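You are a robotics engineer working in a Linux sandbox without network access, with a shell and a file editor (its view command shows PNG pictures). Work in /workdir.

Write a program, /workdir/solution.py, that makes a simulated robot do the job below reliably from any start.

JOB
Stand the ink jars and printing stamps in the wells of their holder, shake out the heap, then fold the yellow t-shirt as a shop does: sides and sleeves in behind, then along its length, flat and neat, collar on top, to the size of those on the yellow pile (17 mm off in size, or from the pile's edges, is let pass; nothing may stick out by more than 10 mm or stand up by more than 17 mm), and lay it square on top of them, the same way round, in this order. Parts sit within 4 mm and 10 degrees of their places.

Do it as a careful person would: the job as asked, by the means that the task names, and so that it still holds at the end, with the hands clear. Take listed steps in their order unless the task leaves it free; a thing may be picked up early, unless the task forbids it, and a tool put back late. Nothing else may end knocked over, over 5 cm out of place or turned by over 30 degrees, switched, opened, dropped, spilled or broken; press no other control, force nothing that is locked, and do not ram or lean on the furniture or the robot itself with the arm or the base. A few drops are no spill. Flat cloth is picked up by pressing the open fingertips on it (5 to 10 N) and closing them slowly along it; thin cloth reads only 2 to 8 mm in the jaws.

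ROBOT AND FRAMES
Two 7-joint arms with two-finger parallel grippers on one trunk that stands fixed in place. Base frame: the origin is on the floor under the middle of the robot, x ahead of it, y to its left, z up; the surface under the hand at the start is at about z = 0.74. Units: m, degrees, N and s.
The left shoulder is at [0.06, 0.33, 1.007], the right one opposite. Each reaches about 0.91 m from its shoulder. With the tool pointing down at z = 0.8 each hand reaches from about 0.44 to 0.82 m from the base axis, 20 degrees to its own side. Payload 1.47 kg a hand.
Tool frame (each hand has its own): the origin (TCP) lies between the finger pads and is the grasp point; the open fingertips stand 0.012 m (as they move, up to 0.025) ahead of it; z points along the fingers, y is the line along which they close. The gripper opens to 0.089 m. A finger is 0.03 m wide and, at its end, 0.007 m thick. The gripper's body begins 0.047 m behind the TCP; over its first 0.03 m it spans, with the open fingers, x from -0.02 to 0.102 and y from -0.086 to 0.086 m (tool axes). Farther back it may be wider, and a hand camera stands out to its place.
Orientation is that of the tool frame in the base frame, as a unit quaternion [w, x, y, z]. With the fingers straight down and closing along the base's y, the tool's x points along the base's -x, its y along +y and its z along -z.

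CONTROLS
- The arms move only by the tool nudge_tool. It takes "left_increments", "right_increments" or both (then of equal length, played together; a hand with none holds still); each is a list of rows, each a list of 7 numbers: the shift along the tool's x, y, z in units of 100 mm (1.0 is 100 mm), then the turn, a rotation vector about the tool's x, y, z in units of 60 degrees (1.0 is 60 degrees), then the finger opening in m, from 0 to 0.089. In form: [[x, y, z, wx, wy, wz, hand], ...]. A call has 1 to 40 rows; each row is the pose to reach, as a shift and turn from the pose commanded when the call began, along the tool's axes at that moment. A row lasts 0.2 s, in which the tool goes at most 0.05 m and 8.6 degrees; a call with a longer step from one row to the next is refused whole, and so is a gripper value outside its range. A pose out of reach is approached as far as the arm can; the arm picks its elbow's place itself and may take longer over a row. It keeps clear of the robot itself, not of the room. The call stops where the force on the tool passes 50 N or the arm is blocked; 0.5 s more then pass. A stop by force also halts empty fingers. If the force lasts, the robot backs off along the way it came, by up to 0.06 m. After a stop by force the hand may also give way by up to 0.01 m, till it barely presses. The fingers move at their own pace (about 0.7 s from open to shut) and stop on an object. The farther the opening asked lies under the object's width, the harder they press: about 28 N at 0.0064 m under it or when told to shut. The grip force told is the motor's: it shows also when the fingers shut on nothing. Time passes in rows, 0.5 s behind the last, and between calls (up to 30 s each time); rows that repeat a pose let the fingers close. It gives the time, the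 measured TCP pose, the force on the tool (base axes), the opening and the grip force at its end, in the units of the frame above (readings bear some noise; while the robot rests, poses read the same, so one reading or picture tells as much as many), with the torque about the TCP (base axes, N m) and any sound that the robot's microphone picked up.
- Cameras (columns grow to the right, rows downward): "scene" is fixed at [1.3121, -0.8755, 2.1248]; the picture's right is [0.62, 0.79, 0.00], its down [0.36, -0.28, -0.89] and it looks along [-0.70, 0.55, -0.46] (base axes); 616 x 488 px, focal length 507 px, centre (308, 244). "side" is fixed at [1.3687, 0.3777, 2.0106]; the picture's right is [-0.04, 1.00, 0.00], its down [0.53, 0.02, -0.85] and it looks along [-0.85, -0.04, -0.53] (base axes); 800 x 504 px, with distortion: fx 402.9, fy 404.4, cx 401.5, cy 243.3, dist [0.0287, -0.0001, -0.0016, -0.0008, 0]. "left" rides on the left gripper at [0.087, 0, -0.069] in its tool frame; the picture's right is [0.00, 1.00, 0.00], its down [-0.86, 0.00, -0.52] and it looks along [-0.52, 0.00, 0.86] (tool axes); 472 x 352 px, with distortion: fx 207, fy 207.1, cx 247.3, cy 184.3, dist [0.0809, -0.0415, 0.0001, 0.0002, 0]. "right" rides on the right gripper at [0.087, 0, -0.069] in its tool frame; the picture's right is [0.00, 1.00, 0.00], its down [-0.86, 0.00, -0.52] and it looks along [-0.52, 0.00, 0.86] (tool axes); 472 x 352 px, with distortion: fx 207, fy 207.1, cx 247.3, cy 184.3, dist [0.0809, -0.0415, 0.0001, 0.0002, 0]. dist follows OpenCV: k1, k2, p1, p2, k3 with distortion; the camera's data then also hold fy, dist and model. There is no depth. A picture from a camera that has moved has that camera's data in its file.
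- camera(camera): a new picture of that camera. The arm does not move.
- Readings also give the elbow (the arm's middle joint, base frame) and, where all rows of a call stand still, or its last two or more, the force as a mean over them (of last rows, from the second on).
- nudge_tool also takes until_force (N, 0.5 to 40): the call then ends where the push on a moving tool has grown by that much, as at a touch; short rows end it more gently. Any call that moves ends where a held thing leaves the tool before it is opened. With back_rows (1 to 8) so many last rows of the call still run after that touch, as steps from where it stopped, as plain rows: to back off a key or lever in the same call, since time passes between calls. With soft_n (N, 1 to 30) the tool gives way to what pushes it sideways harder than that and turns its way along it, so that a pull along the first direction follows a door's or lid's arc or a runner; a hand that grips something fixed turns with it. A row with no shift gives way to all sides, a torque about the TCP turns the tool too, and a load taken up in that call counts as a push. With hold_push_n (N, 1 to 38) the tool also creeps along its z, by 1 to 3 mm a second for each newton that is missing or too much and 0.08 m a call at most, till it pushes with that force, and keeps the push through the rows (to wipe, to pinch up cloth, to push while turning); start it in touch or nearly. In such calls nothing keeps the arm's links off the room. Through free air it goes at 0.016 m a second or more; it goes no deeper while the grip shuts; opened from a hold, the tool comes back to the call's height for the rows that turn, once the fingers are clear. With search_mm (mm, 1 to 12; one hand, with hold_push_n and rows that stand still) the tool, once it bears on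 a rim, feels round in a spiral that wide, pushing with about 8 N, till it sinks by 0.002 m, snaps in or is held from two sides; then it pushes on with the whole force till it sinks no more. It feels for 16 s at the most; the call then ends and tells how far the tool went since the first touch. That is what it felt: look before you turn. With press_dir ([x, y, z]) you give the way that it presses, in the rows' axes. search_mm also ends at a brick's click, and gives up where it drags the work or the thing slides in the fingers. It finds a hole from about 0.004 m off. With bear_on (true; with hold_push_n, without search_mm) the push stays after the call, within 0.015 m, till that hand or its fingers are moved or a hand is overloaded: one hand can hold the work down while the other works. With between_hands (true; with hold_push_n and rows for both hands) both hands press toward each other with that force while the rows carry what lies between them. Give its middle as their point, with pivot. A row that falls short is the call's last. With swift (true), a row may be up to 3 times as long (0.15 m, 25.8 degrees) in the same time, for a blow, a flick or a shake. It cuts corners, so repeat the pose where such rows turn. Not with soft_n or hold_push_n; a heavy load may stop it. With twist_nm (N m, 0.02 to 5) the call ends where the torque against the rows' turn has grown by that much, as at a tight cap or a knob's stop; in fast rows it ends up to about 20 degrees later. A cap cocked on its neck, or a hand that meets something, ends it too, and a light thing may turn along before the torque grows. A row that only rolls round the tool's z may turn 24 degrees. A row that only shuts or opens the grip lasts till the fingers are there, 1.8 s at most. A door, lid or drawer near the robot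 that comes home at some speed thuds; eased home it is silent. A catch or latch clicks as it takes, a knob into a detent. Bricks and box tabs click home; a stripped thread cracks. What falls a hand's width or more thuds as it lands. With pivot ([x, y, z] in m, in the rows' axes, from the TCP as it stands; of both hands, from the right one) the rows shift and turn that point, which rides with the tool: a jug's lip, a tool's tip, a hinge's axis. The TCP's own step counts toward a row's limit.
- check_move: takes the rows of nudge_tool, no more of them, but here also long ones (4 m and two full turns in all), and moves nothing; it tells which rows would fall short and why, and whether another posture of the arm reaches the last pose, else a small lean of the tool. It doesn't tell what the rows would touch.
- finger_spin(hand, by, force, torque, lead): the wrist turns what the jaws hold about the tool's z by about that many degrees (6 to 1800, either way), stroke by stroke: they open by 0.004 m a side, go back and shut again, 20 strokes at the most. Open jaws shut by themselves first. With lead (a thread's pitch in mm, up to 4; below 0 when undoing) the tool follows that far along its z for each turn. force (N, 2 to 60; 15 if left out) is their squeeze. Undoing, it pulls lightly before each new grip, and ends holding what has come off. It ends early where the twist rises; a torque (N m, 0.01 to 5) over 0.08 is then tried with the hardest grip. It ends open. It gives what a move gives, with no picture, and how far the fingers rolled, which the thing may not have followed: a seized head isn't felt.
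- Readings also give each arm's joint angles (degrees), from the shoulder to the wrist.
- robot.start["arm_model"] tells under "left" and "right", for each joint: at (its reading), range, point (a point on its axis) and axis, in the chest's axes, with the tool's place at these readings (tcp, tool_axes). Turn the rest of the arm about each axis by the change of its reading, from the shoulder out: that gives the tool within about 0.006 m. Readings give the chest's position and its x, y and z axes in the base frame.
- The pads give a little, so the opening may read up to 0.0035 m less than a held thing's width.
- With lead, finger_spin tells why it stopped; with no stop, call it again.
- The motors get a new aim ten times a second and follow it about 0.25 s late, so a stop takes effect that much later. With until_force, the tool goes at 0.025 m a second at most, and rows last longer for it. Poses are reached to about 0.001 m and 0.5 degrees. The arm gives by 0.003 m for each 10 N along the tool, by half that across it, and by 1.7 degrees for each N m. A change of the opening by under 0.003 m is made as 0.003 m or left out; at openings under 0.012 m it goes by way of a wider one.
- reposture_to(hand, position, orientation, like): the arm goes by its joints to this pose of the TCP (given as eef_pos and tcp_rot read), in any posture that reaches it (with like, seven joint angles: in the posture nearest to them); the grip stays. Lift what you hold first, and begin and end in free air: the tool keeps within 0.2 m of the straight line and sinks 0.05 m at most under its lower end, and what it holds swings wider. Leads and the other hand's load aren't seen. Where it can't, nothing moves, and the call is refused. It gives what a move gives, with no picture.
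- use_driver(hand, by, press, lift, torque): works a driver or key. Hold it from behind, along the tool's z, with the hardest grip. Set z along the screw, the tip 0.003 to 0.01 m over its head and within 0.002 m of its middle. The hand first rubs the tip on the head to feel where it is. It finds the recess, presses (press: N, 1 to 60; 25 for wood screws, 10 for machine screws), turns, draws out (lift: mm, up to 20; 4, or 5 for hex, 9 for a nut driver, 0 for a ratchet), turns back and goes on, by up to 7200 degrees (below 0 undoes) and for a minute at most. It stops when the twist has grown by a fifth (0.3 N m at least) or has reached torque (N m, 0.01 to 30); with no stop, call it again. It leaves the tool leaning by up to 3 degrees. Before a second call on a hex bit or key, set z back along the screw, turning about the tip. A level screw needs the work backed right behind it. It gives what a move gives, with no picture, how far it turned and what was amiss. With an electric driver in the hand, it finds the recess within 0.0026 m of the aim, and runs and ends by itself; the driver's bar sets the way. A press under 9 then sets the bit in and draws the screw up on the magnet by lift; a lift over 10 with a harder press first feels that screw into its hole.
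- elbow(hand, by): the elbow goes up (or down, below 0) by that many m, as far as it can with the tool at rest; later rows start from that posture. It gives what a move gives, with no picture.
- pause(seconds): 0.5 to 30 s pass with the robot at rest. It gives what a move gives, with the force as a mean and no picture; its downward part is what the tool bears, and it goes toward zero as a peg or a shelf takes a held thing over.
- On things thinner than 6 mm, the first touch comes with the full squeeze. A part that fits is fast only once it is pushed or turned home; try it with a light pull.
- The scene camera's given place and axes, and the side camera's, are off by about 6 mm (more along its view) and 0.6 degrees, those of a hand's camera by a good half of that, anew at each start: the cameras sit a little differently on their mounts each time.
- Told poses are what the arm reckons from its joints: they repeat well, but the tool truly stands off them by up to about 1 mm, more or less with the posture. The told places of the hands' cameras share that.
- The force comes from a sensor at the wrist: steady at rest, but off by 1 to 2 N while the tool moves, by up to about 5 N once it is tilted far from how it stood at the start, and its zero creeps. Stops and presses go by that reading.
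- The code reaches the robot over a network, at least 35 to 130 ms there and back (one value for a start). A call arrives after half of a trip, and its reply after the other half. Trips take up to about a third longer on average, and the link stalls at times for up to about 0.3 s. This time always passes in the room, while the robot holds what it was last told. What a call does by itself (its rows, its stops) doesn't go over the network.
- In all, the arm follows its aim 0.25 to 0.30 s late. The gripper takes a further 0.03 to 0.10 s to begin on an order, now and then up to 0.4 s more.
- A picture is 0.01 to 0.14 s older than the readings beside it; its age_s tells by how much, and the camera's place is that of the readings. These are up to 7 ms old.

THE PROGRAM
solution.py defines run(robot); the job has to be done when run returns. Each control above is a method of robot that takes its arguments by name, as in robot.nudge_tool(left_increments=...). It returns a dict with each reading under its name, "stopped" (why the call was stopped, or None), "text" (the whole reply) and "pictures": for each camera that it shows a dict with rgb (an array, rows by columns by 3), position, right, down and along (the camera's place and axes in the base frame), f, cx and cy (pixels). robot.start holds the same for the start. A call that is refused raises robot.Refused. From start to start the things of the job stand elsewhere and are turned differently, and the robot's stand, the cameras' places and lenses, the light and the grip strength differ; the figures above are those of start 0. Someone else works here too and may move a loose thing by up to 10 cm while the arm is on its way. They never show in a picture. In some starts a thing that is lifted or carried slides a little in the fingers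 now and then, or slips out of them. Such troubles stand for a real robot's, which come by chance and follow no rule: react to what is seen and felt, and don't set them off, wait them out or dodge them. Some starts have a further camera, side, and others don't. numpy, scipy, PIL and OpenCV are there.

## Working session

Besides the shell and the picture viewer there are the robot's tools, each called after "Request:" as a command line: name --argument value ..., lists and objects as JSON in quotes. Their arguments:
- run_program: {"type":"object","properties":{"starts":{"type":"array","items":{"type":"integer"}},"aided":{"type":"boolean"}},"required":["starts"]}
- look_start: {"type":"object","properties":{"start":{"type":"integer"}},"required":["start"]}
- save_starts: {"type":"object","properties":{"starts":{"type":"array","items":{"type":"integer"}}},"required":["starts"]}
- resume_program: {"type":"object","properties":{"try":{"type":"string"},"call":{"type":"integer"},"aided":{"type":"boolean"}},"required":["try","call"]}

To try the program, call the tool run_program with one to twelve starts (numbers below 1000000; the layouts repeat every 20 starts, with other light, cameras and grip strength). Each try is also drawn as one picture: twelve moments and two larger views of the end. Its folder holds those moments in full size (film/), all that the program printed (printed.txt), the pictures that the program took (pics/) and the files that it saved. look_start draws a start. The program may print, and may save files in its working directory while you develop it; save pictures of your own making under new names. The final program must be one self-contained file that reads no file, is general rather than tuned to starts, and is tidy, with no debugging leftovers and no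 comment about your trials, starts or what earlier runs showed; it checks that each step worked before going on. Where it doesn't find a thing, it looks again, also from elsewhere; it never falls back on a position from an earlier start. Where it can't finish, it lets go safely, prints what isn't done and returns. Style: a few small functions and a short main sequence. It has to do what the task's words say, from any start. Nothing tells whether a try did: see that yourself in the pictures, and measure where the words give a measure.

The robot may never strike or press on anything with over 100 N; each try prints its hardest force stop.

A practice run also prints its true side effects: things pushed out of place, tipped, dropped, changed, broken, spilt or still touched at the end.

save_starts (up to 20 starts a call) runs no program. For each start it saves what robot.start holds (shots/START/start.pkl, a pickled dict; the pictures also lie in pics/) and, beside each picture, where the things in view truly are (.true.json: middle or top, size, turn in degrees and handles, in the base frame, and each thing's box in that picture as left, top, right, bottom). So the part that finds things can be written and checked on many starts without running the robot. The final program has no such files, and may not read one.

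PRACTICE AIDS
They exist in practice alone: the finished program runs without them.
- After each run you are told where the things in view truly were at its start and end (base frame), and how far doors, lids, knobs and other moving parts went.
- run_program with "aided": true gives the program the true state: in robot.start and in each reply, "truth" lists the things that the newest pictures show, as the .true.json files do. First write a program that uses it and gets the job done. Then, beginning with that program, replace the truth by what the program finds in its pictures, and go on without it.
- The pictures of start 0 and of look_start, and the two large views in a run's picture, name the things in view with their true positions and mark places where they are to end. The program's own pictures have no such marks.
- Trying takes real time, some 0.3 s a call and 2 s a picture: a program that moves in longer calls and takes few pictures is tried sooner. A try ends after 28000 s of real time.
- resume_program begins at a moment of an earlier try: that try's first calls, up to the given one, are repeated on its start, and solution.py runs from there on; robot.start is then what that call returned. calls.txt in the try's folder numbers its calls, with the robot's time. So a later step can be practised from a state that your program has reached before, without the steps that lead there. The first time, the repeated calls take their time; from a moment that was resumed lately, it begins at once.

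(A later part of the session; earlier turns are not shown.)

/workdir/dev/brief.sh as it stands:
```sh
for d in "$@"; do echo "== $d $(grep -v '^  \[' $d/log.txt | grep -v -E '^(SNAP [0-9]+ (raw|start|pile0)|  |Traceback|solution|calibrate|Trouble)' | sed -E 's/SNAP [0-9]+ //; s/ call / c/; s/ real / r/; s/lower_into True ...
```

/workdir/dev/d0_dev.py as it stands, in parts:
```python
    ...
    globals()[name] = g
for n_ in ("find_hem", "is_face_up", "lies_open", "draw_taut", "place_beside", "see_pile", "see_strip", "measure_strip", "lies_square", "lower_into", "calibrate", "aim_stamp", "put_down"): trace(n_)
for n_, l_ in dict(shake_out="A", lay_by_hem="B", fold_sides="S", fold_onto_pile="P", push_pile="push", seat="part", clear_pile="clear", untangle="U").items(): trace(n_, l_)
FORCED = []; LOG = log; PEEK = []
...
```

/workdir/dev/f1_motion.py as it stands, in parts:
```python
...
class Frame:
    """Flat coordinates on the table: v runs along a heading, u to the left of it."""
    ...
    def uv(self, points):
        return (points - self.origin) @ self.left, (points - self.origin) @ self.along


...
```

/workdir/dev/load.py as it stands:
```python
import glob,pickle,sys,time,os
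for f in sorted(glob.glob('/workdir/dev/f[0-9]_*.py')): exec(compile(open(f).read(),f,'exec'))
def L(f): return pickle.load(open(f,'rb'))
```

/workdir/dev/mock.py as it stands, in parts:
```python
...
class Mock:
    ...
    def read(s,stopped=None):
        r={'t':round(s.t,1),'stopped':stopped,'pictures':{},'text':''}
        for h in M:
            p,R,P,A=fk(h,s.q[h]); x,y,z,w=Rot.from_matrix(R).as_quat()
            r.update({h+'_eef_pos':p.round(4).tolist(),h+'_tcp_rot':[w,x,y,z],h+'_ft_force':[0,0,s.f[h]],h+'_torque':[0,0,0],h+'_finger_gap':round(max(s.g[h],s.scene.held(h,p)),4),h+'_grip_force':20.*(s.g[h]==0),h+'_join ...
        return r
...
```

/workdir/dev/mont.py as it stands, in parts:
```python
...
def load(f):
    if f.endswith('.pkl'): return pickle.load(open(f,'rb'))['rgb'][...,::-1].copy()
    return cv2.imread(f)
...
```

Request:
run_program --starts '[16,6,7,15,13,19,11,14,0,8,18,1]' --aided true

```text
start 16: the program ran to its end; ended at 573 s after 258 calls; force stops 0; side effects: none; picture: runs/020_start16/film.png
truly, at the start (base frame, m): fabric ink jar middle [0.315, 0.128, 0.775], turned -90.0 degrees; fabric ink jar middle [0.383, 0.14, 0.775], turned -90.0 degrees; fabric ink jar middle [0.451, 0.128, 0.775], turned -90.0 degrees; printing stamp middle [0.516, 0.133, 0.767], turned -90.0 degrees; printing stamp middle [0.572, 0.133, 0.767], turned -90.0 degrees; yellow t-shirt middle [0.323, -0.133, 0.772], its own corners (two of the hem, then the upper outer ends) [[0.244, -0.138, 0.741], [0.316, -0.129, 0.741], [0.372, -0.231, 0.741], [0.268, -0.056, 0.741]], the middle of its top edge [0.407, -0.155, 0.745], 21% lying open; ink holder middle [0.44, 0.246, 0.757], turned -90.0 degrees; ink board middle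 [0.44, 0.188, 0.748], turned -90.0 degrees
truly, at the end (base frame, m): fabric ink jar middle [0.315, 0.128, 0.775], turned -90.0 degrees; fabric ink jar middle [0.383, 0.14, 0.775], turned -90.0 degrees; fabric ink jar middle [0.451, 0.128, 0.775], turned -90.0 degrees; printing stamp middle [0.516, 0.133, 0.767], turned -90.0 degrees; printing stamp middle [0.572, 0.133, 0.767], turned -90.0 degrees; yellow t-shirt middle [0.44, -0.148, 0.751], its own corners (two of the hem, then the upper outer ends) [[0.428, 0.013, 0.746], [0.511, 0.006, 0.742], [0.611, -0.194, 0.769], [0.254, -0.27, 0.749]], the middle of its top edge [0.486, -0.29, 0.748], 62% lying open; ink holder middle [0.44, 0.246, 0.757], turned -90.0 degrees; ink board middle [0.44, 0.188, 0.748], turned -90.0 degrees
EXC SystemError('time')

start 6: the program ran to its end; ended at 342 s after 155 calls; force stops 0; side effects: none; picture: runs/020_start6/film.png
truly, at the start (base frame, m): fabric ink jar middle [0.315, 0.128, 0.775], turned -90.0 degrees; fabric ink jar middle [0.383, 0.14, 0.775], turned -90.0 degrees; fabric ink jar middle [0.451, 0.128, 0.775], turned -90.0 degrees; printing stamp middle [0.516, 0.133, 0.767], turned -90.0 degrees; printing stamp middle [0.572, 0.133, 0.767], turned -90.0 degrees; yellow t-shirt middle [0.323, -0.133, 0.772], its own corners (two of the hem, then the upper outer ends) [[0.244, -0.138, 0.741], [0.316, -0.129, 0.741], [0.372, -0.231, 0.741], [0.268, -0.056, 0.741]], the middle of its top edge [0.407, -0.155, 0.745], 21% lying open; ink holder middle [0.44, 0.246, 0.757], turned -90.0 degrees; ink board middle [0.44, 0.188, 0.748], turned -90.0 degrees
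truly, at the end (base frame, m): fabric ink jar middle [0.315, 0.128, 0.775], turned -90.0 degrees; fabric ink jar middle [0.383, 0.14, 0.775], turned -90.0 degrees; fabric ink jar middle [0.451, 0.128, 0.775], turned -90.0 degrees; printing stamp middle [0.516, 0.133, 0.767], turned -90.0 degrees; printing stamp middle [0.572, 0.133, 0.767], turned -90.0 degrees; yellow t-shirt middle [0.5, -0.738, 0.794], its own corners (two of the hem, then the upper outer ends) [[0.583, -0.674, 0.786], [0.568, -0.792, 0.783], [0.562, -0.69, 0.799], [0.54, -0.755, 0.794]], the middle of its top edge [0.62, -0.753, 0.783], 30% lying open; ink holder middle [0.44, 0.246, 0.757], turned -90.0 degrees; ink board middle [0.44, 0.188, 0.748], turned -90.0 degrees

start 7: the program ran to its end; ended at 444 s after 207 calls; force stops 0; side effects: none; picture: runs/020_start7/film.png
truly, at the start (base frame, m): fabric ink jar middle [0.315, 0.128, 0.775], turned -90.0 degrees; fabric ink jar middle [0.383, 0.14, 0.775], turned -90.0 degrees; fabric ink jar middle [0.451, 0.128, 0.775], turned -90.0 degrees; printing stamp middle [0.516, 0.133, 0.767], turned -90.0 degrees; printing stamp middle [0.572, 0.133, 0.767], turned -90.0 degrees; yellow t-shirt middle [0.317, -0.151, 0.772], its own corners (two of the hem, then the upper outer ends) [[0.396, -0.147, 0.741], [0.324, -0.156, 0.741], [0.268, -0.053, 0.741], [0.372, -0.228, 0.741]], the middle of its top edge [0.233, -0.129, 0.745], 21% lying open; ink holder middle [0.44, 0.246, 0.757], turned -90.0 degrees; ink board middle [0.44, 0.188, 0.748], turned -90.0 degrees
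truly, at the end (base frame, m): fabric ink jar middle [0.315, 0.128, 0.775], turned -90.0 degrees; fabric ink jar middle [0.383, 0.14, 0.775], turned -90.0 degrees; fabric ink jar middle [0.451, 0.128, 0.775], turned -90.0 degrees; printing stamp middle [0.516, 0.133, 0.767], turned -90.0 degrees; printing stamp middle [0.572, 0.133, 0.767], turned -90.0 degrees; yellow t-shirt middle [0.459, -0.162, 0.746], its own corners (two of the hem, then the upper outer ends) [[0.306, 0.04, 0.742], [0.284, -0.22, 0.746], [0.471, -0.386, 0.742], [0.622, -0.052, 0.744]], the middle of its top edge [0.643, -0.223, 0.742], 83% lying open; ink holder middle [0.44, 0.246, 0.757], turned -90.0 degrees; ink board middle [0.44, 0.188, 0.748], turned -90.0 degrees
EXC SystemError('spread again')

start 15: the program ran to its end; ended at 279 s after 135 calls; force stops 0; side effects: none; picture: runs/020_start15/film.png
truly, at the start (base frame, m): fabric ink jar middle [0.315, 0.128, 0.775], turned -90.0 degrees; fabric ink jar middle [0.383, 0.14, 0.775], turned -90.0 degrees; fabric ink jar middle [0.451, 0.128, 0.775], turned -90.0 degrees; printing stamp middle [0.516, 0.133, 0.767], turned -90.0 degrees; printing stamp middle [0.572, 0.133, 0.767], turned -90.0 degrees; yellow t-shirt middle [0.317, -0.151, 0.772], its own corners (two of the hem, then the upper outer ends) [[0.396, -0.147, 0.741], [0.324, -0.156, 0.741], [0.268, -0.053, 0.741], [0.372, -0.228, 0.741]], the middle of its top edge [0.233, -0.129, 0.745], 21% lying open; ink holder middle [0.44, 0.246, 0.757], turned -90.0 degrees; ink board middle [0.44, 0.188, 0.748], turned -90.0 degrees
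truly, at the end (base frame, m): fabric ink jar middle [0.315, 0.128, 0.775], turned -90.0 degrees; fabric ink jar middle [0.383, 0.14, 0.775], turned -90.0 degrees; fabric ink jar middle [0.451, 0.128, 0.775], turned -90.0 degrees; printing stamp middle [0.516, 0.133, 0.767], turned -90.0 degrees; printing stamp middle [0.572, 0.133, 0.767], turned -90.0 degrees; yellow t-shirt middle [0.649, -0.638, 0.794], its own corners (two of the hem, then the upper outer ends) [[0.739, -0.62, 0.786], [0.717, -0.694, 0.787], [0.707, -0.621, 0.796], [0.683, -0.655, 0.792]], the middle of its top edge [0.767, -0.657, 0.783], 30% lying open; ink holder middle [0.44, 0.246, 0.757], turned -90.0 degrees; ink board middle [0.44, 0.188, 0.748], turned -90.0 degrees
The shirt is not folded on the pile in its place: the yellow cloth is not to be seen.

start 13: the program ran to its end; ended at 279 s after 131 calls; force stops 0; side effects: none; picture: runs/020_start13/film.png
truly, at the start (base frame, m): fabric ink jar middle [0.315, 0.128, 0.775], turned -90.0 degrees; fabric ink jar middle [0.383, 0.14, 0.775], turned -90.0 degrees; fabric ink jar middle [0.451, 0.128, 0.775], turned -90.0 degrees; printing stamp middle [0.516, 0.133, 0.767], turned -90.0 degrees; printing stamp middle [0.572, 0.133, 0.767], turned -90.0 degrees; yellow t-shirt middle [0.323, -0.133, 0.772], its own corners (two of the hem, then the upper outer ends) [[0.244, -0.138, 0.741], [0.316, -0.129, 0.741], [0.372, -0.231, 0.741], [0.268, -0.056, 0.741]], the middle of its top edge [0.407, -0.155, 0.745], 21% lying open; ink board middle [0.44, 0.188, 0.748], turned -90.0 degrees
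truly, at the end (base frame, m): fabric ink jar middle [0.315, 0.128, 0.775], turned -90.0 degrees; fabric ink jar middle [0.383, 0.14, 0.775], turned -90.0 degrees; fabric ink jar middle [0.451, 0.128, 0.775], turned -90.0 degrees; printing stamp middle [0.516, 0.133, 0.767], turned -90.0 degrees; printing stamp middle [0.572, 0.133, 0.767], turned -90.0 degrees; yellow t-shirt middle [0.48, -0.673, 0.793], its own corners (two of the hem, then the upper outer ends) [[0.567, -0.68, 0.789], [0.537, -0.75, 0.783], [0.564, -0.669, 0.8], [0.505, -0.699, 0.794]], the middle of its top edge [0.591, -0.711, 0.783], 30% lying open; folded yellow t-shirt middle [0.491, -0.664, 0.771], turned -110.0 degrees; folded yellow t-shirt middle [0.486, -0.664, 0.75], turned -112.0 degrees; ink holder middle [0.44, 0.246, 0.757], turned -90.0 degrees; ink board middle [0.44, 0.188, 0.748], turned -90.0 degrees

start 19: the program ran to its end; ended at 279 s after 135 calls; force stops 0; side effects: none; picture: runs/020_start19/film.png
truly, at the start (base frame, m): fabric ink jar middle [0.315, 0.128, 0.775], turned -90.0 degrees; fabric ink jar middle [0.383, 0.14, 0.775], turned -90.0 degrees; fabric ink jar middle [0.451, 0.128, 0.775], turned -90.0 degrees; printing stamp middle [0.516, 0.133, 0.767], turned -90.0 degrees; printing stamp middle [0.572, 0.133, 0.767], turned -90.0 degrees; yellow t-shirt middle [0.317, -0.151, 0.772], its own corners (two of the hem, then the upper outer ends) [[0.396, -0.147, 0.741], [0.324, -0.156, 0.741], [0.268, -0.053, 0.741], [0.372, -0.228, 0.741]], the middle of its top edge [0.233, -0.129, 0.745], 21% lying open; ink holder middle [0.44, 0.246, 0.757], turned -90.0 degrees; ink board middle [0.44, 0.188, 0.748], turned -90.0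 degrees
truly, at the end (base frame, m): fabric ink jar middle [0.315, 0.128, 0.775], turned -90.0 degrees; fabric ink jar middle [0.383, 0.14, 0.775], turned -90.0 degrees; fabric ink jar middle [0.451, 0.128, 0.775], turned -90.0 degrees; printing stamp middle [0.516, 0.133, 0.767], turned -90.0 degrees; printing stamp middle [0.572, 0.133, 0.767], turned -90.0 degrees; yellow t-shirt middle [0.533, -0.651, 0.794], its own corners (two of the hem, then the upper outer ends) [[0.635, -0.631, 0.788], [0.608, -0.703, 0.789], [0.59, -0.615, 0.798], [0.578, -0.675, 0.791]], the middle of its top edge [0.646, -0.676, 0.783], 30% lying open; folded yellow t-shirt middle [0.544, -0.651, 0.771], turned -98.0 degrees; folded yellow t-shirt middle [0.541, -0.658, 0.75], turned -99.0 degrees; ink holder middle [0.44, 0.246, 0.757], turned -90.0 degrees; ink board middle [0.44, 0.188, 0.748], turned -90.0 degrees

start 11: the program ran to its end; ended at 283 s after 133 calls; force stops 0; side effects: none; picture: runs/020_start11/film.png
truly, at the start (base frame, m): fabric ink jar middle [0.315, 0.128, 0.775], turned -90.0 degrees; fabric ink jar middle [0.383, 0.14, 0.775], turned -90.0 degrees; fabric ink jar middle [0.451, 0.128, 0.775], turned -90.0 degrees; printing stamp middle [0.516, 0.133, 0.767], turned -90.0 degrees; printing stamp middle [0.572, 0.133, 0.767], turned -90.0 degrees; yellow t-shirt middle [0.323, -0.133, 0.772], its own corners (two of the hem, then the upper outer ends) [[0.244, -0.138, 0.741], [0.316, -0.129, 0.741], [0.372, -0.231, 0.741], [0.268, -0.056, 0.741]], the middle of its top edge [0.407, -0.155, 0.745], 21% lying open; ink holder middle [0.44, 0.246, 0.757], turned -90.0 degrees; ink board middle [0.44, 0.188, 0.748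], turned -90.0 degrees
truly, at the end (base frame, m): fabric ink jar middle [0.315, 0.128, 0.775], turned -90.0 degrees; fabric ink jar middle [0.383, 0.14, 0.775], turned -90.0 degrees; fabric ink jar middle [0.451, 0.128, 0.775], turned -90.0 degrees; printing stamp middle [0.516, 0.133, 0.767], turned -90.0 degrees; printing stamp middle [0.572, 0.133, 0.767], turned -90.0 degrees; yellow t-shirt middle [0.583, -0.762, 0.794], its own corners (two of the hem, then the upper outer ends) [[0.678, -0.717, 0.788], [0.673, -0.805, 0.783], [0.639, -0.724, 0.796], [0.619, -0.753, 0.793]], the middle of its top edge [0.699, -0.752, 0.783], 28% lying open; folded yellow t-shirt middle [0.594, -0.759, 0.771], turned -90.0 degrees; folded yellow t-shirt middle [0.592, -0.763, 0.75], turned -91.0 degrees; ink holder middle [0.44, 0.246, 0.757], turned -90.0 degrees; ink board middle [0.44, 0.188, 0.748], turned -90.0 degrees

start 14: the program ran to its end; ended at 470 s after 229 calls; force stops 0; side effects: none; picture: runs/020_start14/film.png
truly, at the start (base frame, m): fabric ink jar middle [0.315, 0.128, 0.775], turned -90.0 degrees; fabric ink jar middle [0.383, 0.14, 0.775], turned -90.0 degrees; fabric ink jar middle [0.451, 0.128, 0.775], turned -90.0 degrees; printing stamp middle [0.516, 0.133, 0.767], turned -90.0 degrees; printing stamp middle [0.572, 0.133, 0.767], turned -90.0 degrees; yellow t-shirt middle [0.317, -0.151, 0.772], its own corners (two of the hem, then the upper outer ends) [[0.396, -0.147, 0.741], [0.324, -0.156, 0.741], [0.268, -0.053, 0.741], [0.372, -0.228, 0.741]], the middle of its top edge [0.233, -0.129, 0.745], 21% lying open; ink holder middle [0.44, 0.246, 0.757], turned -90.0 degrees; ink board middle [0.44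, 0.188, 0.748], turned -90.0 degrees
truly, at the end (base frame, m): fabric ink jar middle [0.315, 0.128, 0.775], turned -90.0 degrees; fabric ink jar middle [0.383, 0.14, 0.775], turned -90.0 degrees; fabric ink jar middle [0.451, 0.128, 0.775], turned -90.0 degrees; printing stamp middle [0.516, 0.133, 0.767], turned -90.0 degrees; printing stamp middle [0.572, 0.133, 0.767], turned -90.0 degrees; yellow t-shirt middle [0.423, -0.254, 0.756], its own corners (two of the hem, then the upper outer ends) [[0.363, -0.075, 0.742], [0.318, -0.113, 0.744], [0.414, -0.309, 0.741], [0.426, -0.224, 0.788]], the middle of its top edge [0.471, -0.391, 0.75], 40% lying open; ink holder middle [0.44, 0.246, 0.757], turned -90.0 degrees; ink board middle [0.44, 0.188, 0.748], turned -90.0 degrees
EXC SystemError('time')

start 0: the program ran to its end; ended at 290 s after 130 calls; force stops 0; side effects: none; picture: runs/020_start0/film.png
truly, at the start (base frame, m): fabric ink jar middle [0.315, 0.128, 0.775], turned -90.0 degrees; fabric ink jar middle [0.383, 0.14, 0.775], turned -90.0 degrees; fabric ink jar middle [0.451, 0.128, 0.775], turned -90.0 degrees; printing stamp middle [0.516, 0.133, 0.767], turned -90.0 degrees; printing stamp middle [0.572, 0.133, 0.767], turned -90.0 degrees; yellow t-shirt middle [0.323, -0.133, 0.772], its own corners (two of the hem, then the upper outer ends) [[0.244, -0.138, 0.741], [0.316, -0.129, 0.741], [0.372, -0.231, 0.741], [0.268, -0.056, 0.741]], the middle of its top edge [0.407, -0.155, 0.745], 21% lying open; ink holder middle [0.44, 0.246, 0.757], turned -90.0 degrees; ink board middle [0.44, 0.188, 0.748], turned -90.0 degrees
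truly, at the end (base frame, m): fabric ink jar middle [0.315, 0.128, 0.775], turned -90.0 degrees; fabric ink jar middle [0.383, 0.14, 0.775], turned -90.0 degrees; fabric ink jar middle [0.451, 0.128, 0.775], turned -90.0 degrees; printing stamp middle [0.516, 0.133, 0.767], turned -90.0 degrees; printing stamp middle [0.572, 0.133, 0.767], turned -90.0 degrees; yellow t-shirt middle [0.544, -0.666, 0.793], its own corners (two of the hem, then the upper outer ends) [[0.613, -0.588, 0.786], [0.641, -0.69, 0.787], [0.571, -0.605, 0.797], [0.6, -0.675, 0.798]], the middle of its top edge [0.654, -0.624, 0.783], 29% lying open; folded yellow t-shirt middle [0.553, -0.66, 0.771], turned -67.0 degrees; folded yellow t-shirt middle [0.553, -0.668, 0.75], turned -67.0 degrees; ink holder middle [0.44, 0.246, 0.757], turned -90.0 degrees; ink board middle [0.44, 0.188, 0.748], turned -90.0 degrees

start 8: the program ran to its end; ended at 440 s after 207 calls; force stops 0; side effects: none; picture: runs/020_start8/film.png
truly, at the start (base frame, m): fabric ink jar middle [0.315, 0.128, 0.775], turned -90.0 degrees; fabric ink jar middle [0.383, 0.14, 0.775], turned -90.0 degrees; fabric ink jar middle [0.451, 0.128, 0.775], turned -90.0 degrees; printing stamp middle [0.516, 0.133, 0.767], turned -90.0 degrees; printing stamp middle [0.572, 0.133, 0.767], turned -90.0 degrees; yellow t-shirt middle [0.317, -0.151, 0.772], its own corners (two of the hem, then the upper outer ends) [[0.396, -0.147, 0.741], [0.324, -0.156, 0.741], [0.268, -0.053, 0.741], [0.372, -0.228, 0.741]], the middle of its top edge [0.233, -0.129, 0.745], 21% lying open; ink holder middle [0.44, 0.246, 0.757], turned -90.0 degrees; ink board middle [0.44, 0.188, 0.748], turned -90.0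 degrees
truly, at the end (base frame, m): fabric ink jar middle [0.315, 0.128, 0.775], turned -90.0 degrees; fabric ink jar middle [0.383, 0.14, 0.775], turned -90.0 degrees; fabric ink jar middle [0.451, 0.128, 0.775], turned -90.0 degrees; printing stamp middle [0.516, 0.133, 0.767], turned -90.0 degrees; printing stamp middle [0.572, 0.133, 0.767], turned -90.0 degrees; yellow t-shirt middle [0.48, -0.147, 0.746], its own corners (two of the hem, then the upper outer ends) [[0.306, 0.015, 0.742], [0.252, -0.218, 0.742], [0.54, -0.317, 0.741], [0.644, -0.003, 0.759]], the middle of its top edge [0.665, -0.186, 0.742], 83% lying open; ink holder middle [0.44, 0.246, 0.757], turned -90.0 degrees; ink board middle [0.44, 0.188, 0.748], turned -90.0 degrees
EXC SystemError('spread again')

start 18: the program ran to its end; ended at 511 s after 241 calls; force stops 0; side effects: none; picture: runs/020_start18/film.png
truly, at the start (base frame, m): fabric ink jar middle [0.315, 0.128, 0.775], turned -90.0 degrees; fabric ink jar middle [0.383, 0.14, 0.775], turned -90.0 degrees; fabric ink jar middle [0.451, 0.128, 0.775], turned -90.0 degrees; printing stamp middle [0.516, 0.133, 0.767], turned -90.0 degrees; printing stamp middle [0.572, 0.133, 0.767], turned -90.0 degrees; yellow t-shirt middle [0.317, -0.151, 0.772], its own corners (two of the hem, then the upper outer ends) [[0.396, -0.147, 0.741], [0.324, -0.156, 0.741], [0.268, -0.053, 0.741], [0.372, -0.228, 0.741]], the middle of its top edge [0.233, -0.129, 0.745], 21% lying open; ink holder middle [0.44, 0.246, 0.757], turned -90.0 degrees; ink board middle [0.44, 0.188, 0.748], turned -90.0 degrees
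truly, at the end (base frame, m): fabric ink jar middle [0.315, 0.128, 0.775], turned -90.0 degrees; fabric ink jar middle [0.383, 0.14, 0.775], turned -90.0 degrees; fabric ink jar middle [0.451, 0.128, 0.775], turned -90.0 degrees; printing stamp middle [0.516, 0.133, 0.767], turned -90.0 degrees; printing stamp middle [0.572, 0.133, 0.767], turned -90.0 degrees; yellow t-shirt middle [0.483, -0.143, 0.745], its own corners (two of the hem, then the upper outer ends) [[0.306, 0.044, 0.742], [0.265, -0.266, 0.742], [0.533, -0.367, 0.742], [0.597, 0.01, 0.746]], the middle of its top edge [0.677, -0.176, 0.742], 90% lying open; ink holder middle [0.44, 0.246, 0.757], turned -90.0 degrees; ink board middle [0.44, 0.188, 0.748], turned -90.0 degrees
EXC SystemError('spread again')

start 1: the program ran to its end; ended at 284 s after 132 calls; force stops 0; side effects: none; picture: runs/020_start1/film.png
truly, at the start (base frame, m): fabric ink jar middle [0.315, 0.128, 0.775], turned -90.0 degrees; fabric ink jar middle [0.383, 0.14, 0.775], turned -90.0 degrees; fabric ink jar middle [0.451, 0.128, 0.775], turned -90.0 degrees; printing stamp middle [0.516, 0.133, 0.767], turned -90.0 degrees; printing stamp middle [0.572, 0.133, 0.767], turned -90.0 degrees; yellow t-shirt middle [0.323, -0.133, 0.772], its own corners (two of the hem, then the upper outer ends) [[0.244, -0.138, 0.741], [0.316, -0.129, 0.741], [0.372, -0.231, 0.741], [0.268, -0.056, 0.741]], the middle of its top edge [0.407, -0.155, 0.745], 21% lying open; ink holder middle [0.44, 0.246, 0.757], turned -90.0 degrees; ink board middle [0.44, 0.188, 0.748], turned -90.0 degrees
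truly, at the end (base frame, m): fabric ink jar middle [0.315, 0.128, 0.775], turned -90.0 degrees; fabric ink jar middle [0.383, 0.14, 0.775], turned -90.0 degrees; fabric ink jar middle [0.451, 0.128, 0.775], turned -90.0 degrees; printing stamp middle [0.516, 0.133, 0.767], turned -90.0 degrees; printing stamp middle [0.572, 0.133, 0.767], turned -90.0 degrees; yellow t-shirt middle [0.595, -0.646, 0.794], its own corners (two of the hem, then the upper outer ends) [[0.669, -0.59, 0.786], [0.675, -0.647, 0.788], [0.634, -0.586, 0.796], [0.639, -0.649, 0.792]], the middle of its top edge [0.699, -0.592, 0.783], 29% lying open; ink holder middle [0.44, 0.246, 0.757], turned -90.0 degrees; ink board middle [0.44, 0.188, 0.748], turned -90.0 degrees
```

```bash
cd /workdir; mkdir -p dev/old/020; cp dev/f*.py dev/old/020/; sh dev/brief.sh runs/020_start{16,6,7,15,13,19,11,14,0,8,18,1} | sed -E 's/draw_taut [0-9.]+\|//g; s/ r[0-9]+//g; s/ c[0-9]+//g; s/find_hem/fh/g; s/is_face_up/up/g; s/shake_out/sh/g; s/see_strip \(patch,[^|]*\|//g; s/measure_strip/M/g; s/(see_pile|place_beside) [^|]*\|//g; s/push [0-9.]+\|//g; s/lay_by_hem/hem/g; s/lies_open/open/g'
```

```text
== runs/020_start16 sh 0.421|A 0.776|fh (0.561,-0.211,176.5)|up False|sh 0.422|A 0.776|fh (0.319,-0.198,1.9)|up True|hem True|B 0.779|fh (0.275,-0.113,348.5)|up True|open True|S 0.771|M [ 0.001  -0.000  0.011]|S 0.771|S 0.771|P 0.812|P 0.812|square [ 0.105  0.12  -0.13   0.109]|lies_square False|P 0.812|put_down None|put_down None|U 0.802|U 0.802|sh 0.411|A 0.778|fh None|A 0.778|sh 0.317|A 0.793|fh (0.256,-0.202,359.6)|up False|sh 0.310|A 0.804|fh (0.333,-0.366,93.3)|up False|TROUBLE hem 218 stopped in row 2 (left hand): the arm was blocked (arm near the other arm); the command|put_down None|badB 0.804|fh (0.332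,-0.367,93.0)|up False|sh 0.301|A 0.803|fh (0.255,-0.153,0.7)|up False|hem True|B 0.787|fh None|B 0.787|SystemError: time||
== runs/020_start6 sh 0.422|A 0.781|fh (0.546,-0.211,177.2)|up False|sh 0.421|A 0.769|fh (0.322,-0.195,1.8)|up True|hem True|B 0.771|fh (0.283,-0.117,349.9)|up True|open True|S 0.774|M [ 0.003 -0.017 -0.006]|S 0.77|M [ 0.008 -0.010  0.001]|S 0.77|S 0.77|P 0.814|P 0.814|square [ 0.097  0.107 -0.121  0.115]|lies_square True|
== runs/020_start7 sh 0.422|A 0.771|fh (0.567,-0.177,185.7)|up True|hem True|B 0.769|fh (0.695,-0.155,187.2)|up True|open True|S 0.769|M [-0.008  0.000  0.009]|FORCED refold|S 0.768|M [-0.004  0.006  0.015 ]|S 0.768|put_down None|U 0.795|U 0.795|sh 0.421|A 0.774|fh None|A 0.774|sh 0.275|A 0.779|fh (0.410,-0.367,88.5)|up False|sh 0.311|A 0.776|fh (0.342,-0.001,284.4)|up False|TROUBLE hem 171 a hand holds too little cloth|put_down None|badB 0.776|fh (0.342,-0.002,284.6)|up False|sh 0.305|A 0.771|fh (0.325,-0.208,358.4)|up True|hem True|B 0.768|fh (0.272,-0.116,347.9)|up True|open True|SystemError: spread again||
== runs/020_start15 sh 0.422|A 0.772|fh (0.567,-0.165,187.0)|up True|hem True|B 0.774|fh (0.689,-0.153,188.8)|up True|open True|S 0.774|M [-0.000 -0.013  0.007]|S 0.774|S 0.774|P 0.815|P 0.815|square [ 0.098  0.107 -0.119  0.119]|FORCED redo|lies_square False|P 0.815|TROUBLE clear_pile 115 a hand holds too little cloth|put_down None|put_down None|
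== runs/020_start13 sh 0.421|A 0.777|fh (0.559,-0.210,178.7)|up False|sh 0.421|A 0.767|fh (0.335,-0.209,3.7)|up True|hem True|B 0.772|fh (0.279,-0.112,351.2)|up True|open True|S 0.763|M [-0.014 -0.009 -0.000]|S 0.763|S 0.763|P 0.815|P 0.815|square [ 0.091  0.111 -0.118  0.117]|lies_square True|
== runs/020_start19 sh 0.422|A 0.772|fh (0.572,-0.182,183.4)|up True|hem True|B 0.769|fh (0.697,-0.150,190.3)|up True|open True|S 0.769|M [-0.008  -0.009 -0.006]|FORCED refold|S 0.768|M [0.004 0.007 0.010]|S 0.768|P 0.816|P 0.816|square [ 0.103  0.105 -0.125  0.115]|lies_square True|
== runs/020_start11 sh 0.422|A 0.778|fh (0.532,-0.204,178.4)|up False|sh 0.421|A 0.77|fh (0.336,-0.199,1.7)|up True|hem True|B 0.774|fh (0.285,-0.113,351.4)|up True|open True|S 0.765|M [-0.006 -0.007 -0.006]|S 0.765|S 0.765|P 0.814|P 0.814|square [ 0.094  0.095 -0.117  0.116]|lies_square True|
== runs/020_start14 sh 0.415|A 0.771|fh (0.529,-0.212,182.9)|up True|hem True|B 0.771|fh (0.693,-0.152,191.1)|up True|open True|S 0.769|M [-0.017  -0.021 -0.014]|S 0.766|M [ 0.004 -0.008  0.003]|S 0.766|S 0.766|P 0.811|P 0.811|square [ 0.092  0.104 -0.119  0.116]|FORCED redo|lies_square False|P 0.811|TROUBLE clear_pile 140 a hand holds too little cloth|put_down None|put_down None|U 0.797|U 0.797|sh 0.422|A 0.793|fh None|put_down None|U 0.799|U 0.799|sh 0.421|A 0.795|fh None|put_down None|U 0.791|U 0.791|SystemError: time||
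== runs/020_start0 sh 0.421|A 0.776|fh (0.558,-0.212,179.1)|up False|sh 0.421|A 0.768|fh (0.316,-0.208,3.0)|up True|hem True|B 0.773|fh (0.279,-0.115,349.8)|up True|open True|S 0.77|M [-0.005 -0.009  0.003]|S 0.77|P 0.814|P 0.814|square [ 0.097  0.104 -0.122  0.116]|lies_square True|
== runs/020_start8 sh 0.422|A 0.777|fh (0.569,-0.168,189.1)|up True|hem True|B 0.776|fh (0.689,-0.152,190.9)|up True|open True|S 0.774|M [-0.025 -0.024 -0.011]|S 0.773|M [-0.01   -0.020 -0.001]|S 0.773|TROUBLE untangle 100 a hand holds too little cloth|put_down None|badU 0.772|badU 0.772|TROUBLE sh 116 a hand holds too little cloth|put_down None|badA 0.843|fh None|badA 0.843|TROUBLE sh 136 stopped in row 5 (left hand): the held thing left the tool; the commanded pose is now th|put_down None|badA 0.828|TROUBLE untangle 145 an arm fell short of its goal|put_down None|badU 0.824|badU 0.824|sh 0.422|A 0.774|fh None|A 0.774|sh 0.282|A 0.783|fh (0.208,-0.248,358.8)|up True|hem True|B 0.766|fh (0.280,-0.101,347.2)|up True|open True|SystemError: spread again||
== runs/020_start18 sh 0.421|A 0.782|fh (0.561,-0.173,186.1)|up True|hem True|B 0.772|fh (0.687,-0.156,189.4)|up True|open True|S 0.768|M [-0.017 -0.014 -0.009]|S 0.767|M [-0.013 -0.009 -0.005]|S 0.767|S 0.767|P 0.811|P 0.811|square [ 0.099  0.105 -0.122  0.118]|FORCED redo|lies_square False|P 0.811|put_down None|put_down None|U 0.79|U 0.79|sh 0.422|A 0.773|fh None|A 0.773|TROUBLE sh 184 the left arm found no way: it found no way there; nothing moved|put_down None|badA 0.773|fh None|badA 0.773|sh 0.421|A 0.773|fh (0.550,-0.193,180.3)|up False|sh 0.422|A 0.787|fh (0.306,-0.190,0.5)|up True|hem True|B 0.774|fh (0.271,-0.109,350.9)|up True|open True|SystemError: spread again||
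== runs/020_start1 sh 0.422|A 0.777|fh (0.558,-0.204,180.2)|up False|sh 0.421|A 0.771|fh (0.324,-0.197,2.0)|up True|hem True|B 0.774|fh (0.284,-0.112,349.0)|up True|open True|S 0.763|M [-0.014 -0.012 -0.001]|S 0.763|P 0.814|P 0.814|square [ 0.097  0.103 -0.121  0.115]|lies_square True|
```

```bash
cd /workdir; H=0.25 python3 dev/sheet.py /tmp/p.png 330 1330 $(for s in 16 6 7 15 13 19 11 14 0 8 18 1; do ls runs/020_start$s/shot_*_S.pkl | head -1; done)
```

```text
(no output)
```

View /tmp/p.png

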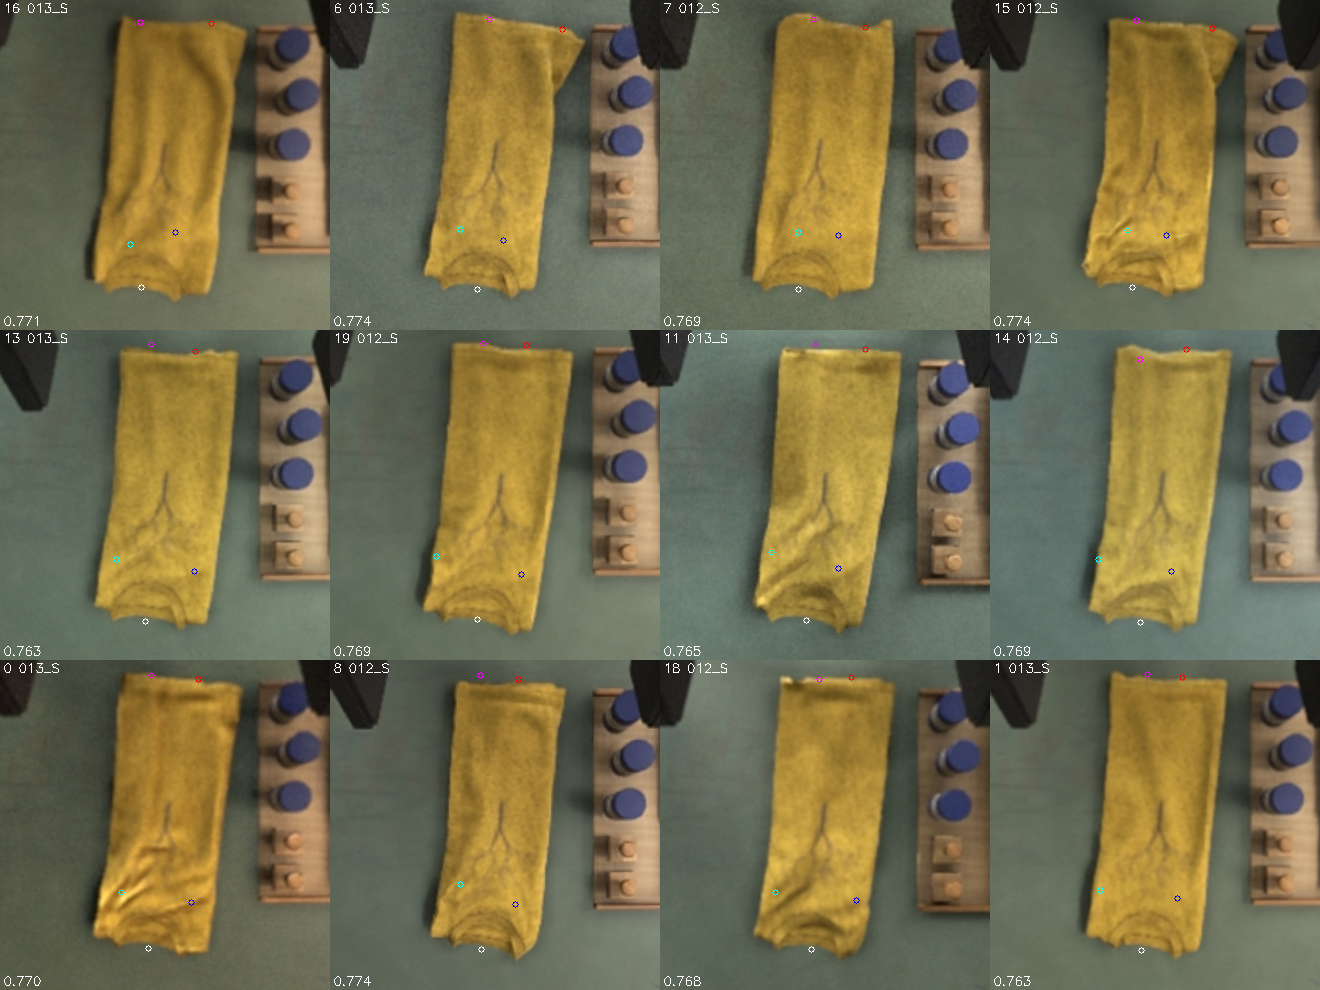

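```bash
cd /workdir; cat > dev/pk.py <<'E'
exec(open('/workdir/dev/load.py').read())
I=lambda a:(1000*np.array(a)).round().astype(int).tolist()
for d in sys.argv[1:]:
    fs=sorted(glob.glob(d+'/shot_*.pkl')); sl=None; done=False
    for f in fs:
        if not f.endswith(('_P.pkl','_push.pkl','_S.pkl')): continue
        p=L(f); q=[q for q in p['all'] or [] if 'folded' in q['name']]
        if q: sl=max(q,key=lambda q:q['centre'][2])
        if f.endswith('_P.pkl') and p.get('truth') and not done:
            done=True; t=p['truth']; fr=Frame(sl['centre'][:2],sl['yaw']+90); c=np.array(t['corners']); u,v=fr.uv(c[:,:2]); o=np.lexsort((u,v>0)); u,v=u[o],v[o]
            print(d.split('start')[1],'fold u',I(u[:2]),'w',I(u[1]-u[0]),'collar u',I(u[2:]),'w',I(u[3]-u[2]),'v',I(v),'neck',I(fr.uv(np.array(t['neck'][:2]))),t['top_z'],'hem',[I([*fr.uv(np.array(c[:2])),c[2]-.782]) for c in t['own_corners'][:2]],'cuff',[I(fr.uv(np.array(c[:2]))) for c in t['own_corners'][2:]])
        if f.endswith('_S.pkl'): done=False
E
python3 dev/pk.py runs/020_start{16,6,15,13,19,11,14,0,18,1} | sed 's/, /,/g'; H=0.17 python3 dev/sheet.py /tmp/p.png 264 1330 $(for s in 16 6 15 13 19 11 14 0 18 1; do ls runs/020_start$s/shot_*_P.pkl | head -2; done)
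```

```text
16 fold u [-91,78] w 168 collar u [-123,103] w 226 v [-122,-116,69,81] neck [-17,93] 0.812 hem [[47,81,7],[-105,77,2]] cuff [[-4,35],[-13,59]]
6 fold u [-93,72] w 165 collar u [-106,95] w 202 v [-110,-114,96,91] neck [-13,108] 0.814 hem [[64,68,4],[-54,59,2]] cuff [[47,47],[-19,30]]
15 fold u [-91,82] w 173 collar u [-105,97] w 202 v [-112,-105,97,91] neck [-2,110] 0.815 hem [[32,81,4],[-45,70,7]] cuff [[21,51],[-14,31]]
13 fold u [-84,85] w 170 collar u [-109,91] w 200 v [-112,-103,97,99] neck [-4,111] 0.815 hem [[18,78,7],[-58,73,1]] cuff [[27,71],[-22,26]]
19 fold u [-92,91] w 183 collar u [-102,98] w 200 v [-112,-103,90,91] neck [-12,105] 0.816 hem [[31,88,6],[-43,70,7]] cuff [[41,41],[-19,38]]
11 fold u [-90,87] w 177 collar u [-90,89] w 179 v [-104,-106,100,98] neck [10,105] 0.814 hem [[44,83,6],[-43,79,1]] cuff [[37,45],[9,25]]
14 fold u [-94,89] w 182 collar u [-102,88] w 189 v [-116,-108,98,99] neck [-13,109] 0.811 hem [[44,77,6],[-50,63,5]] cuff [[45,37],[23,40]]
0 fold u [-83,83] w 166 collar u [-102,93] w 195 v [-115,-109,90,99] neck [-8,107] 0.814 hem [[42,84,5],[-63,69,6]] cuff [[44,39],[-32,37]]
18 fold u [-87,79] w 166 collar u [-103,85] w 188 v [-112,-106,97,98] neck [-5,107] 0.811 hem [[28,83,4],[-39,60,8]] cuff [[47,61],[-28,50]]
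1 fold u [-87,82] w 169 collar u [-102,91] w 193 v [-112,-106,95,102] neck [2,107] 0.814 hem [[18,81,4],[-37,62,7]] cuff [[36,52],[-23,29]]
```

View /tmp/p.png

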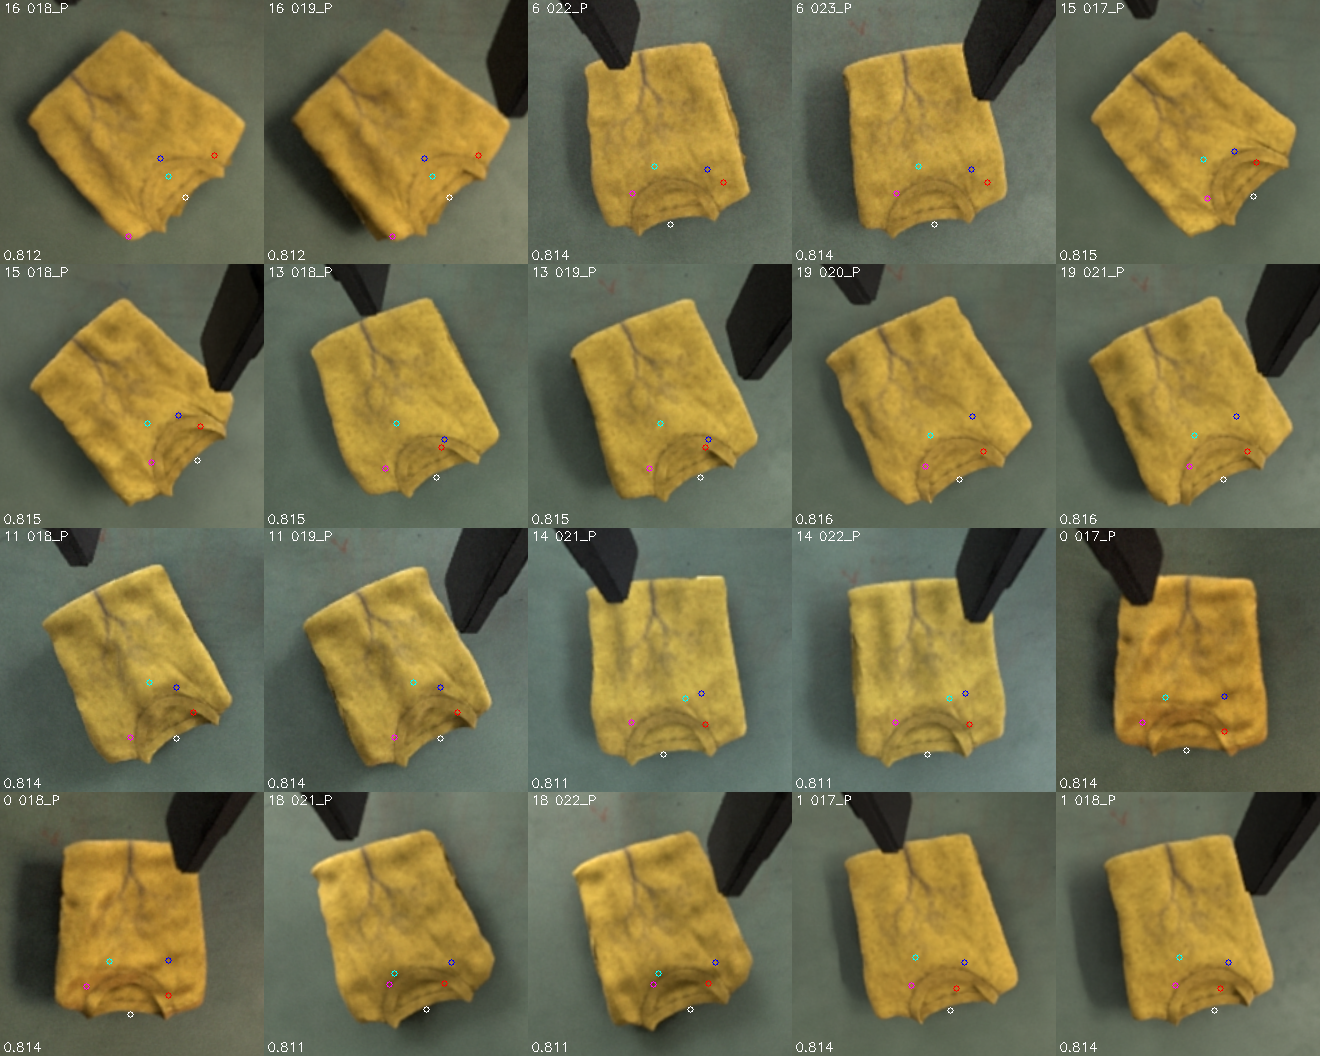

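```bash
cd /workdir; grep -l "left the tool" runs/01[5-7]_start*/log.txt; for f in $(grep -l "left the tool" runs/01[67]_start*/log.txt); do echo $f; grep -B1 "left the tool" $f | grep -v TEXT | cut -c1-150; done; cat > /tmp/a.py <<'E'
exec(open('/workdir/dev/load.py').read())
import re
for d in sorted(glob.glob('/workdir/runs/01[3-7]_start*')):
    for f in sorted(glob.glob(d+'/shot_*.pkl')):
        p=L(f); b=[q for q in p.get('all') or [] if q.get('tilt',0)>20]
        if b: print(f,b); break
E
python3 /tmp/a.py
```

```text
runs/015_start1/log.txt
runs/015_start17/log.txt
runs/016_start1/log.txt
runs/016_start2/log.txt
runs/017_start16/log.txt
runs/017_start3/log.txt
runs/016_start1/log.txt
  [68 3s t=110.4 ] L[0.45,0.1266,0.8074] g0.0447 F[0.2,0.0,0.2] T[0.01,0.03,0.01] q[17,10,10,135,-3,36,29]
  [69 2s t=111.9 stopped in row 5 (left hand): the held thing left the tool; the comman] L[0.4475,0.2085,0.8438] g0.0 F[0.4,-0.5,0.2] T[0.09,0.05,0.02
TROUBLE seat 69 stopped in row 5 (left hand): the held thing left the tool; the commanded pose is now the measured one
runs/016_start2/log.txt
  [71 2s t=117.4 ] L[0.4506,0.129,0.8084] g0.0447 F[0.1,0.5,0.0] T[-0.08,0.03,-0.01] q[17,10,10,135,-3,36,30]
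  [72 2s t=119.0 stopped in row 6 (left hand): the held thing left the tool; the comman] L[0.4501,0.2162,0.8432] g0.0 F[0.0,0.1,-0.2] T[-0.03,0.0,-0.0
TROUBLE seat 72 stopped in row 6 (left hand): the held thing left the tool; the commanded pose is now the measured one
runs/017_start16/log.txt
  [21 2s t=42.8 ] L[0.3841,0.141,0.8082] g0.0447 F[0.6,-0.1,-0.8] T[0.01,0.09,0.0] q[30,-1,1,148,0,33,30]
  [22 2s t=44.5 stopped in row 5 (left hand): the held thing left the tool; the comman] L[0.3859,0.2155,0.8433] g0.0 F[1.2,-0.1,0.0] T[0.01,0.17,-0.01
TROUBLE seat 22 stopped in row 5 (left hand): the held thing left the tool; the commanded pose is now the measured one
runs/017_start3/log.txt
  [21 2s t=41.5 ] L[0.3833,0.1397,0.8078] g0.0448 F[0.1,0.1,-0.9] T[-0.01,0.03,-0.01] q[29,-1,1,148,0,33,30]
  [22 3s t=43.8 stopped in row 7 (left hand): the held thing left the tool; the comman] L[0.3869,0.2446,0.8429] g0.0131 F[0.2,0.0,0.1] T[0.01,0.04,-0.
TROUBLE seat 22 stopped in row 7 (left hand): the held thing left the tool; the commanded pose is now the measured one
--
  [95 2s t=149.3 ] L[0.4507,0.1282,0.8075] g0.0448 F[0.0,0.1,-0.9] T[-0.01,0.01,0.0] q[18,10,10,135,-3,36,30]
  [96 2s t=151.0 stopped in row 6 (left hand): the held thing left the tool; the comman] L[0.4494,0.2291,0.8433] g0.0 F[-0.3,-0.5,-0.1] T[0.06,-0.02,-
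TROUBLE seat 96 stopped in row 6 (left hand): the held thing left the tool; the commanded pose is now the measured one
/workdir/runs/013_start12/shot_013_rawpart.pkl [{'name': 'printing stamp', 'centre': [0.559, 0.245, 0.779], 'size': [0.041, 0.041, 0.044], 'yaw': -90.0, 'tilt': 24, 'foot_top_z': [0.751, 0.808]}]
/workdir/runs/013_start15/shot_009_rawpart.pkl [{'name': 'printing stamp', 'centre': [0.556, 0.248, 0.779], 'size': [0.041, 0.041, 0.044], 'yaw': -91.0, 'tilt': 26, 'foot_top_z': [0.751, 0.808]}]
/workdir/runs/013_start17/shot_011_rawpart.pkl [{'name': 'printing stamp', 'centre': [0.562, 0.245, 0.779], 'size': [0.041, 0.041, 0.044], 'yaw': -93.0, 'tilt': 23, 'foot_top_z': [0.751, 0.808]}]
/workdir/runs/016_start1/shot_015_rawbadpart.pkl [{'name': 'fabric ink jar', 'centre': [0.443, 0.18, 0.767], 'size': [0.045, 0.045, 0.06], 'yaw': -174.0, 'tilt': 89, 'foot_top_z': [0.739, 0.795]}]
```

```bash
cd /workdir; python3 dev/sheet.py /tmp/p.png 352 1420 runs/016_start1/shot_01[5-7]_*.pkl $(ls runs/016_start2/shot_*badpart.pkl | head -1) $(ls runs/017_start16/shot_*badpart.pkl | head -1) $(ls runs/017_start3/shot_*badpart.pkl | head -1); cat > /tmp/a.py <<'E'
exec(open('/workdir/dev/load.py').read())
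for d in ['015_start1','015_start17','016_start1','016_start2','017_start16','017_start3']:
    prev=''
    for f in sorted(glob.glob('/workdir/runs/'+d+'/shot_*.pkl')):
        if 'badpart' in f and 'badpart' not in prev: print(d,f[-20:-15],[(q['name'][-3:],q['centre'],q['tilt']) for q in L(f)['all'] if q['name'][-3:] in('jar','amp')])
        prev=f
E
python3 /tmp/a.py; grep -h "left the tool" runs/015_start{1,17}/log.txt | grep '^  \[' | cut -c1-150
```

```text
015_start1 t_011 [('jar', [0.315, 0.128, 0.775], 0), ('jar', [0.384, 0.247, 0.781], 0), ('jar', [0.451, 0.128, 0.775], 0), ('amp', [0.514, 0.175, 0.767], 0), ('amp', [0.572, 0.133, 0.767], 0)]
015_start17 t_010 [('jar', [0.315, 0.128, 0.775], 0), ('jar', [0.386, 0.246, 0.781], 0), ('jar', [0.451, 0.128, 0.775], 0), ('amp', [0.516, 0.133, 0.767], 0), ('amp', [0.572, 0.133, 0.767], 0)]
016_start1 t_015 [('jar', [0.315, 0.128, 0.775], 0), ('jar', [0.386, 0.246, 0.781], 0), ('jar', [0.443, 0.18, 0.767], 89), ('amp', [0.507, 0.245, 0.773], 0), ('amp', [0.561, 0.246, 0.773], 0)]
016_start1 t_022 [('jar', [0.324, 0.247, 0.781], 0), ('jar', [0.386, 0.246, 0.781], 0), ('jar', [0.446, 0.175, 0.767], 89), ('amp', [0.507, 0.245, 0.773], 0), ('amp', [0.561, 0.246, 0.773], 0)]
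016_start2 t_015 [('jar', [0.315, 0.128, 0.775], 0), ('jar', [0.387, 0.246, 0.781], 0), ('jar', [0.452, 0.177, 0.775], 0), ('amp', [0.508, 0.245, 0.773], 0), ('amp', [0.561, 0.245, 0.773], 0)]
017_start16 t_007 [('jar', [0.315, 0.128, 0.775], 0), ('jar', [0.386, 0.185, 0.775], 0), ('jar', [0.451, 0.128, 0.775], 0), ('amp', [0.516, 0.133, 0.767], 0), ('amp', [0.572, 0.133, 0.767], 0)]
017_start3 t_007 [('jar', [0.315, 0.128, 0.775], 0), ('jar', [0.386, 0.245, 0.781], 0), ('jar', [0.451, 0.128, 0.775], 0), ('amp', [0.516, 0.133, 0.767], 0), ('amp', [0.572, 0.133, 0.767], 0)]
017_start3 t_017 [('jar', [0.324, 0.246, 0.781], 0), ('jar', [0.387, 0.245, 0.781], 0), ('jar', [0.451, 0.19, 0.775], 0), ('amp', [0.509, 0.246, 0.773], 0), ('amp', [0.561, 0.246, 0.773], 0)]
  [41 3s t=66.1 stopped in row 6 (left hand): the held thing left the tool; the comman] L[0.5076,0.226,0.8311] g0.0 F[-0.2,-0.4,-0.2] T[0.06,-0.04,0.0
  [295 21s t=477.4 stopped in row 4 (left hand): the held thing left the tool; the comman] L[0.3307,-0.1279,0.8683] g0.0 F[-0.5,-0.7,0.1] T[0.08,-0.07
```

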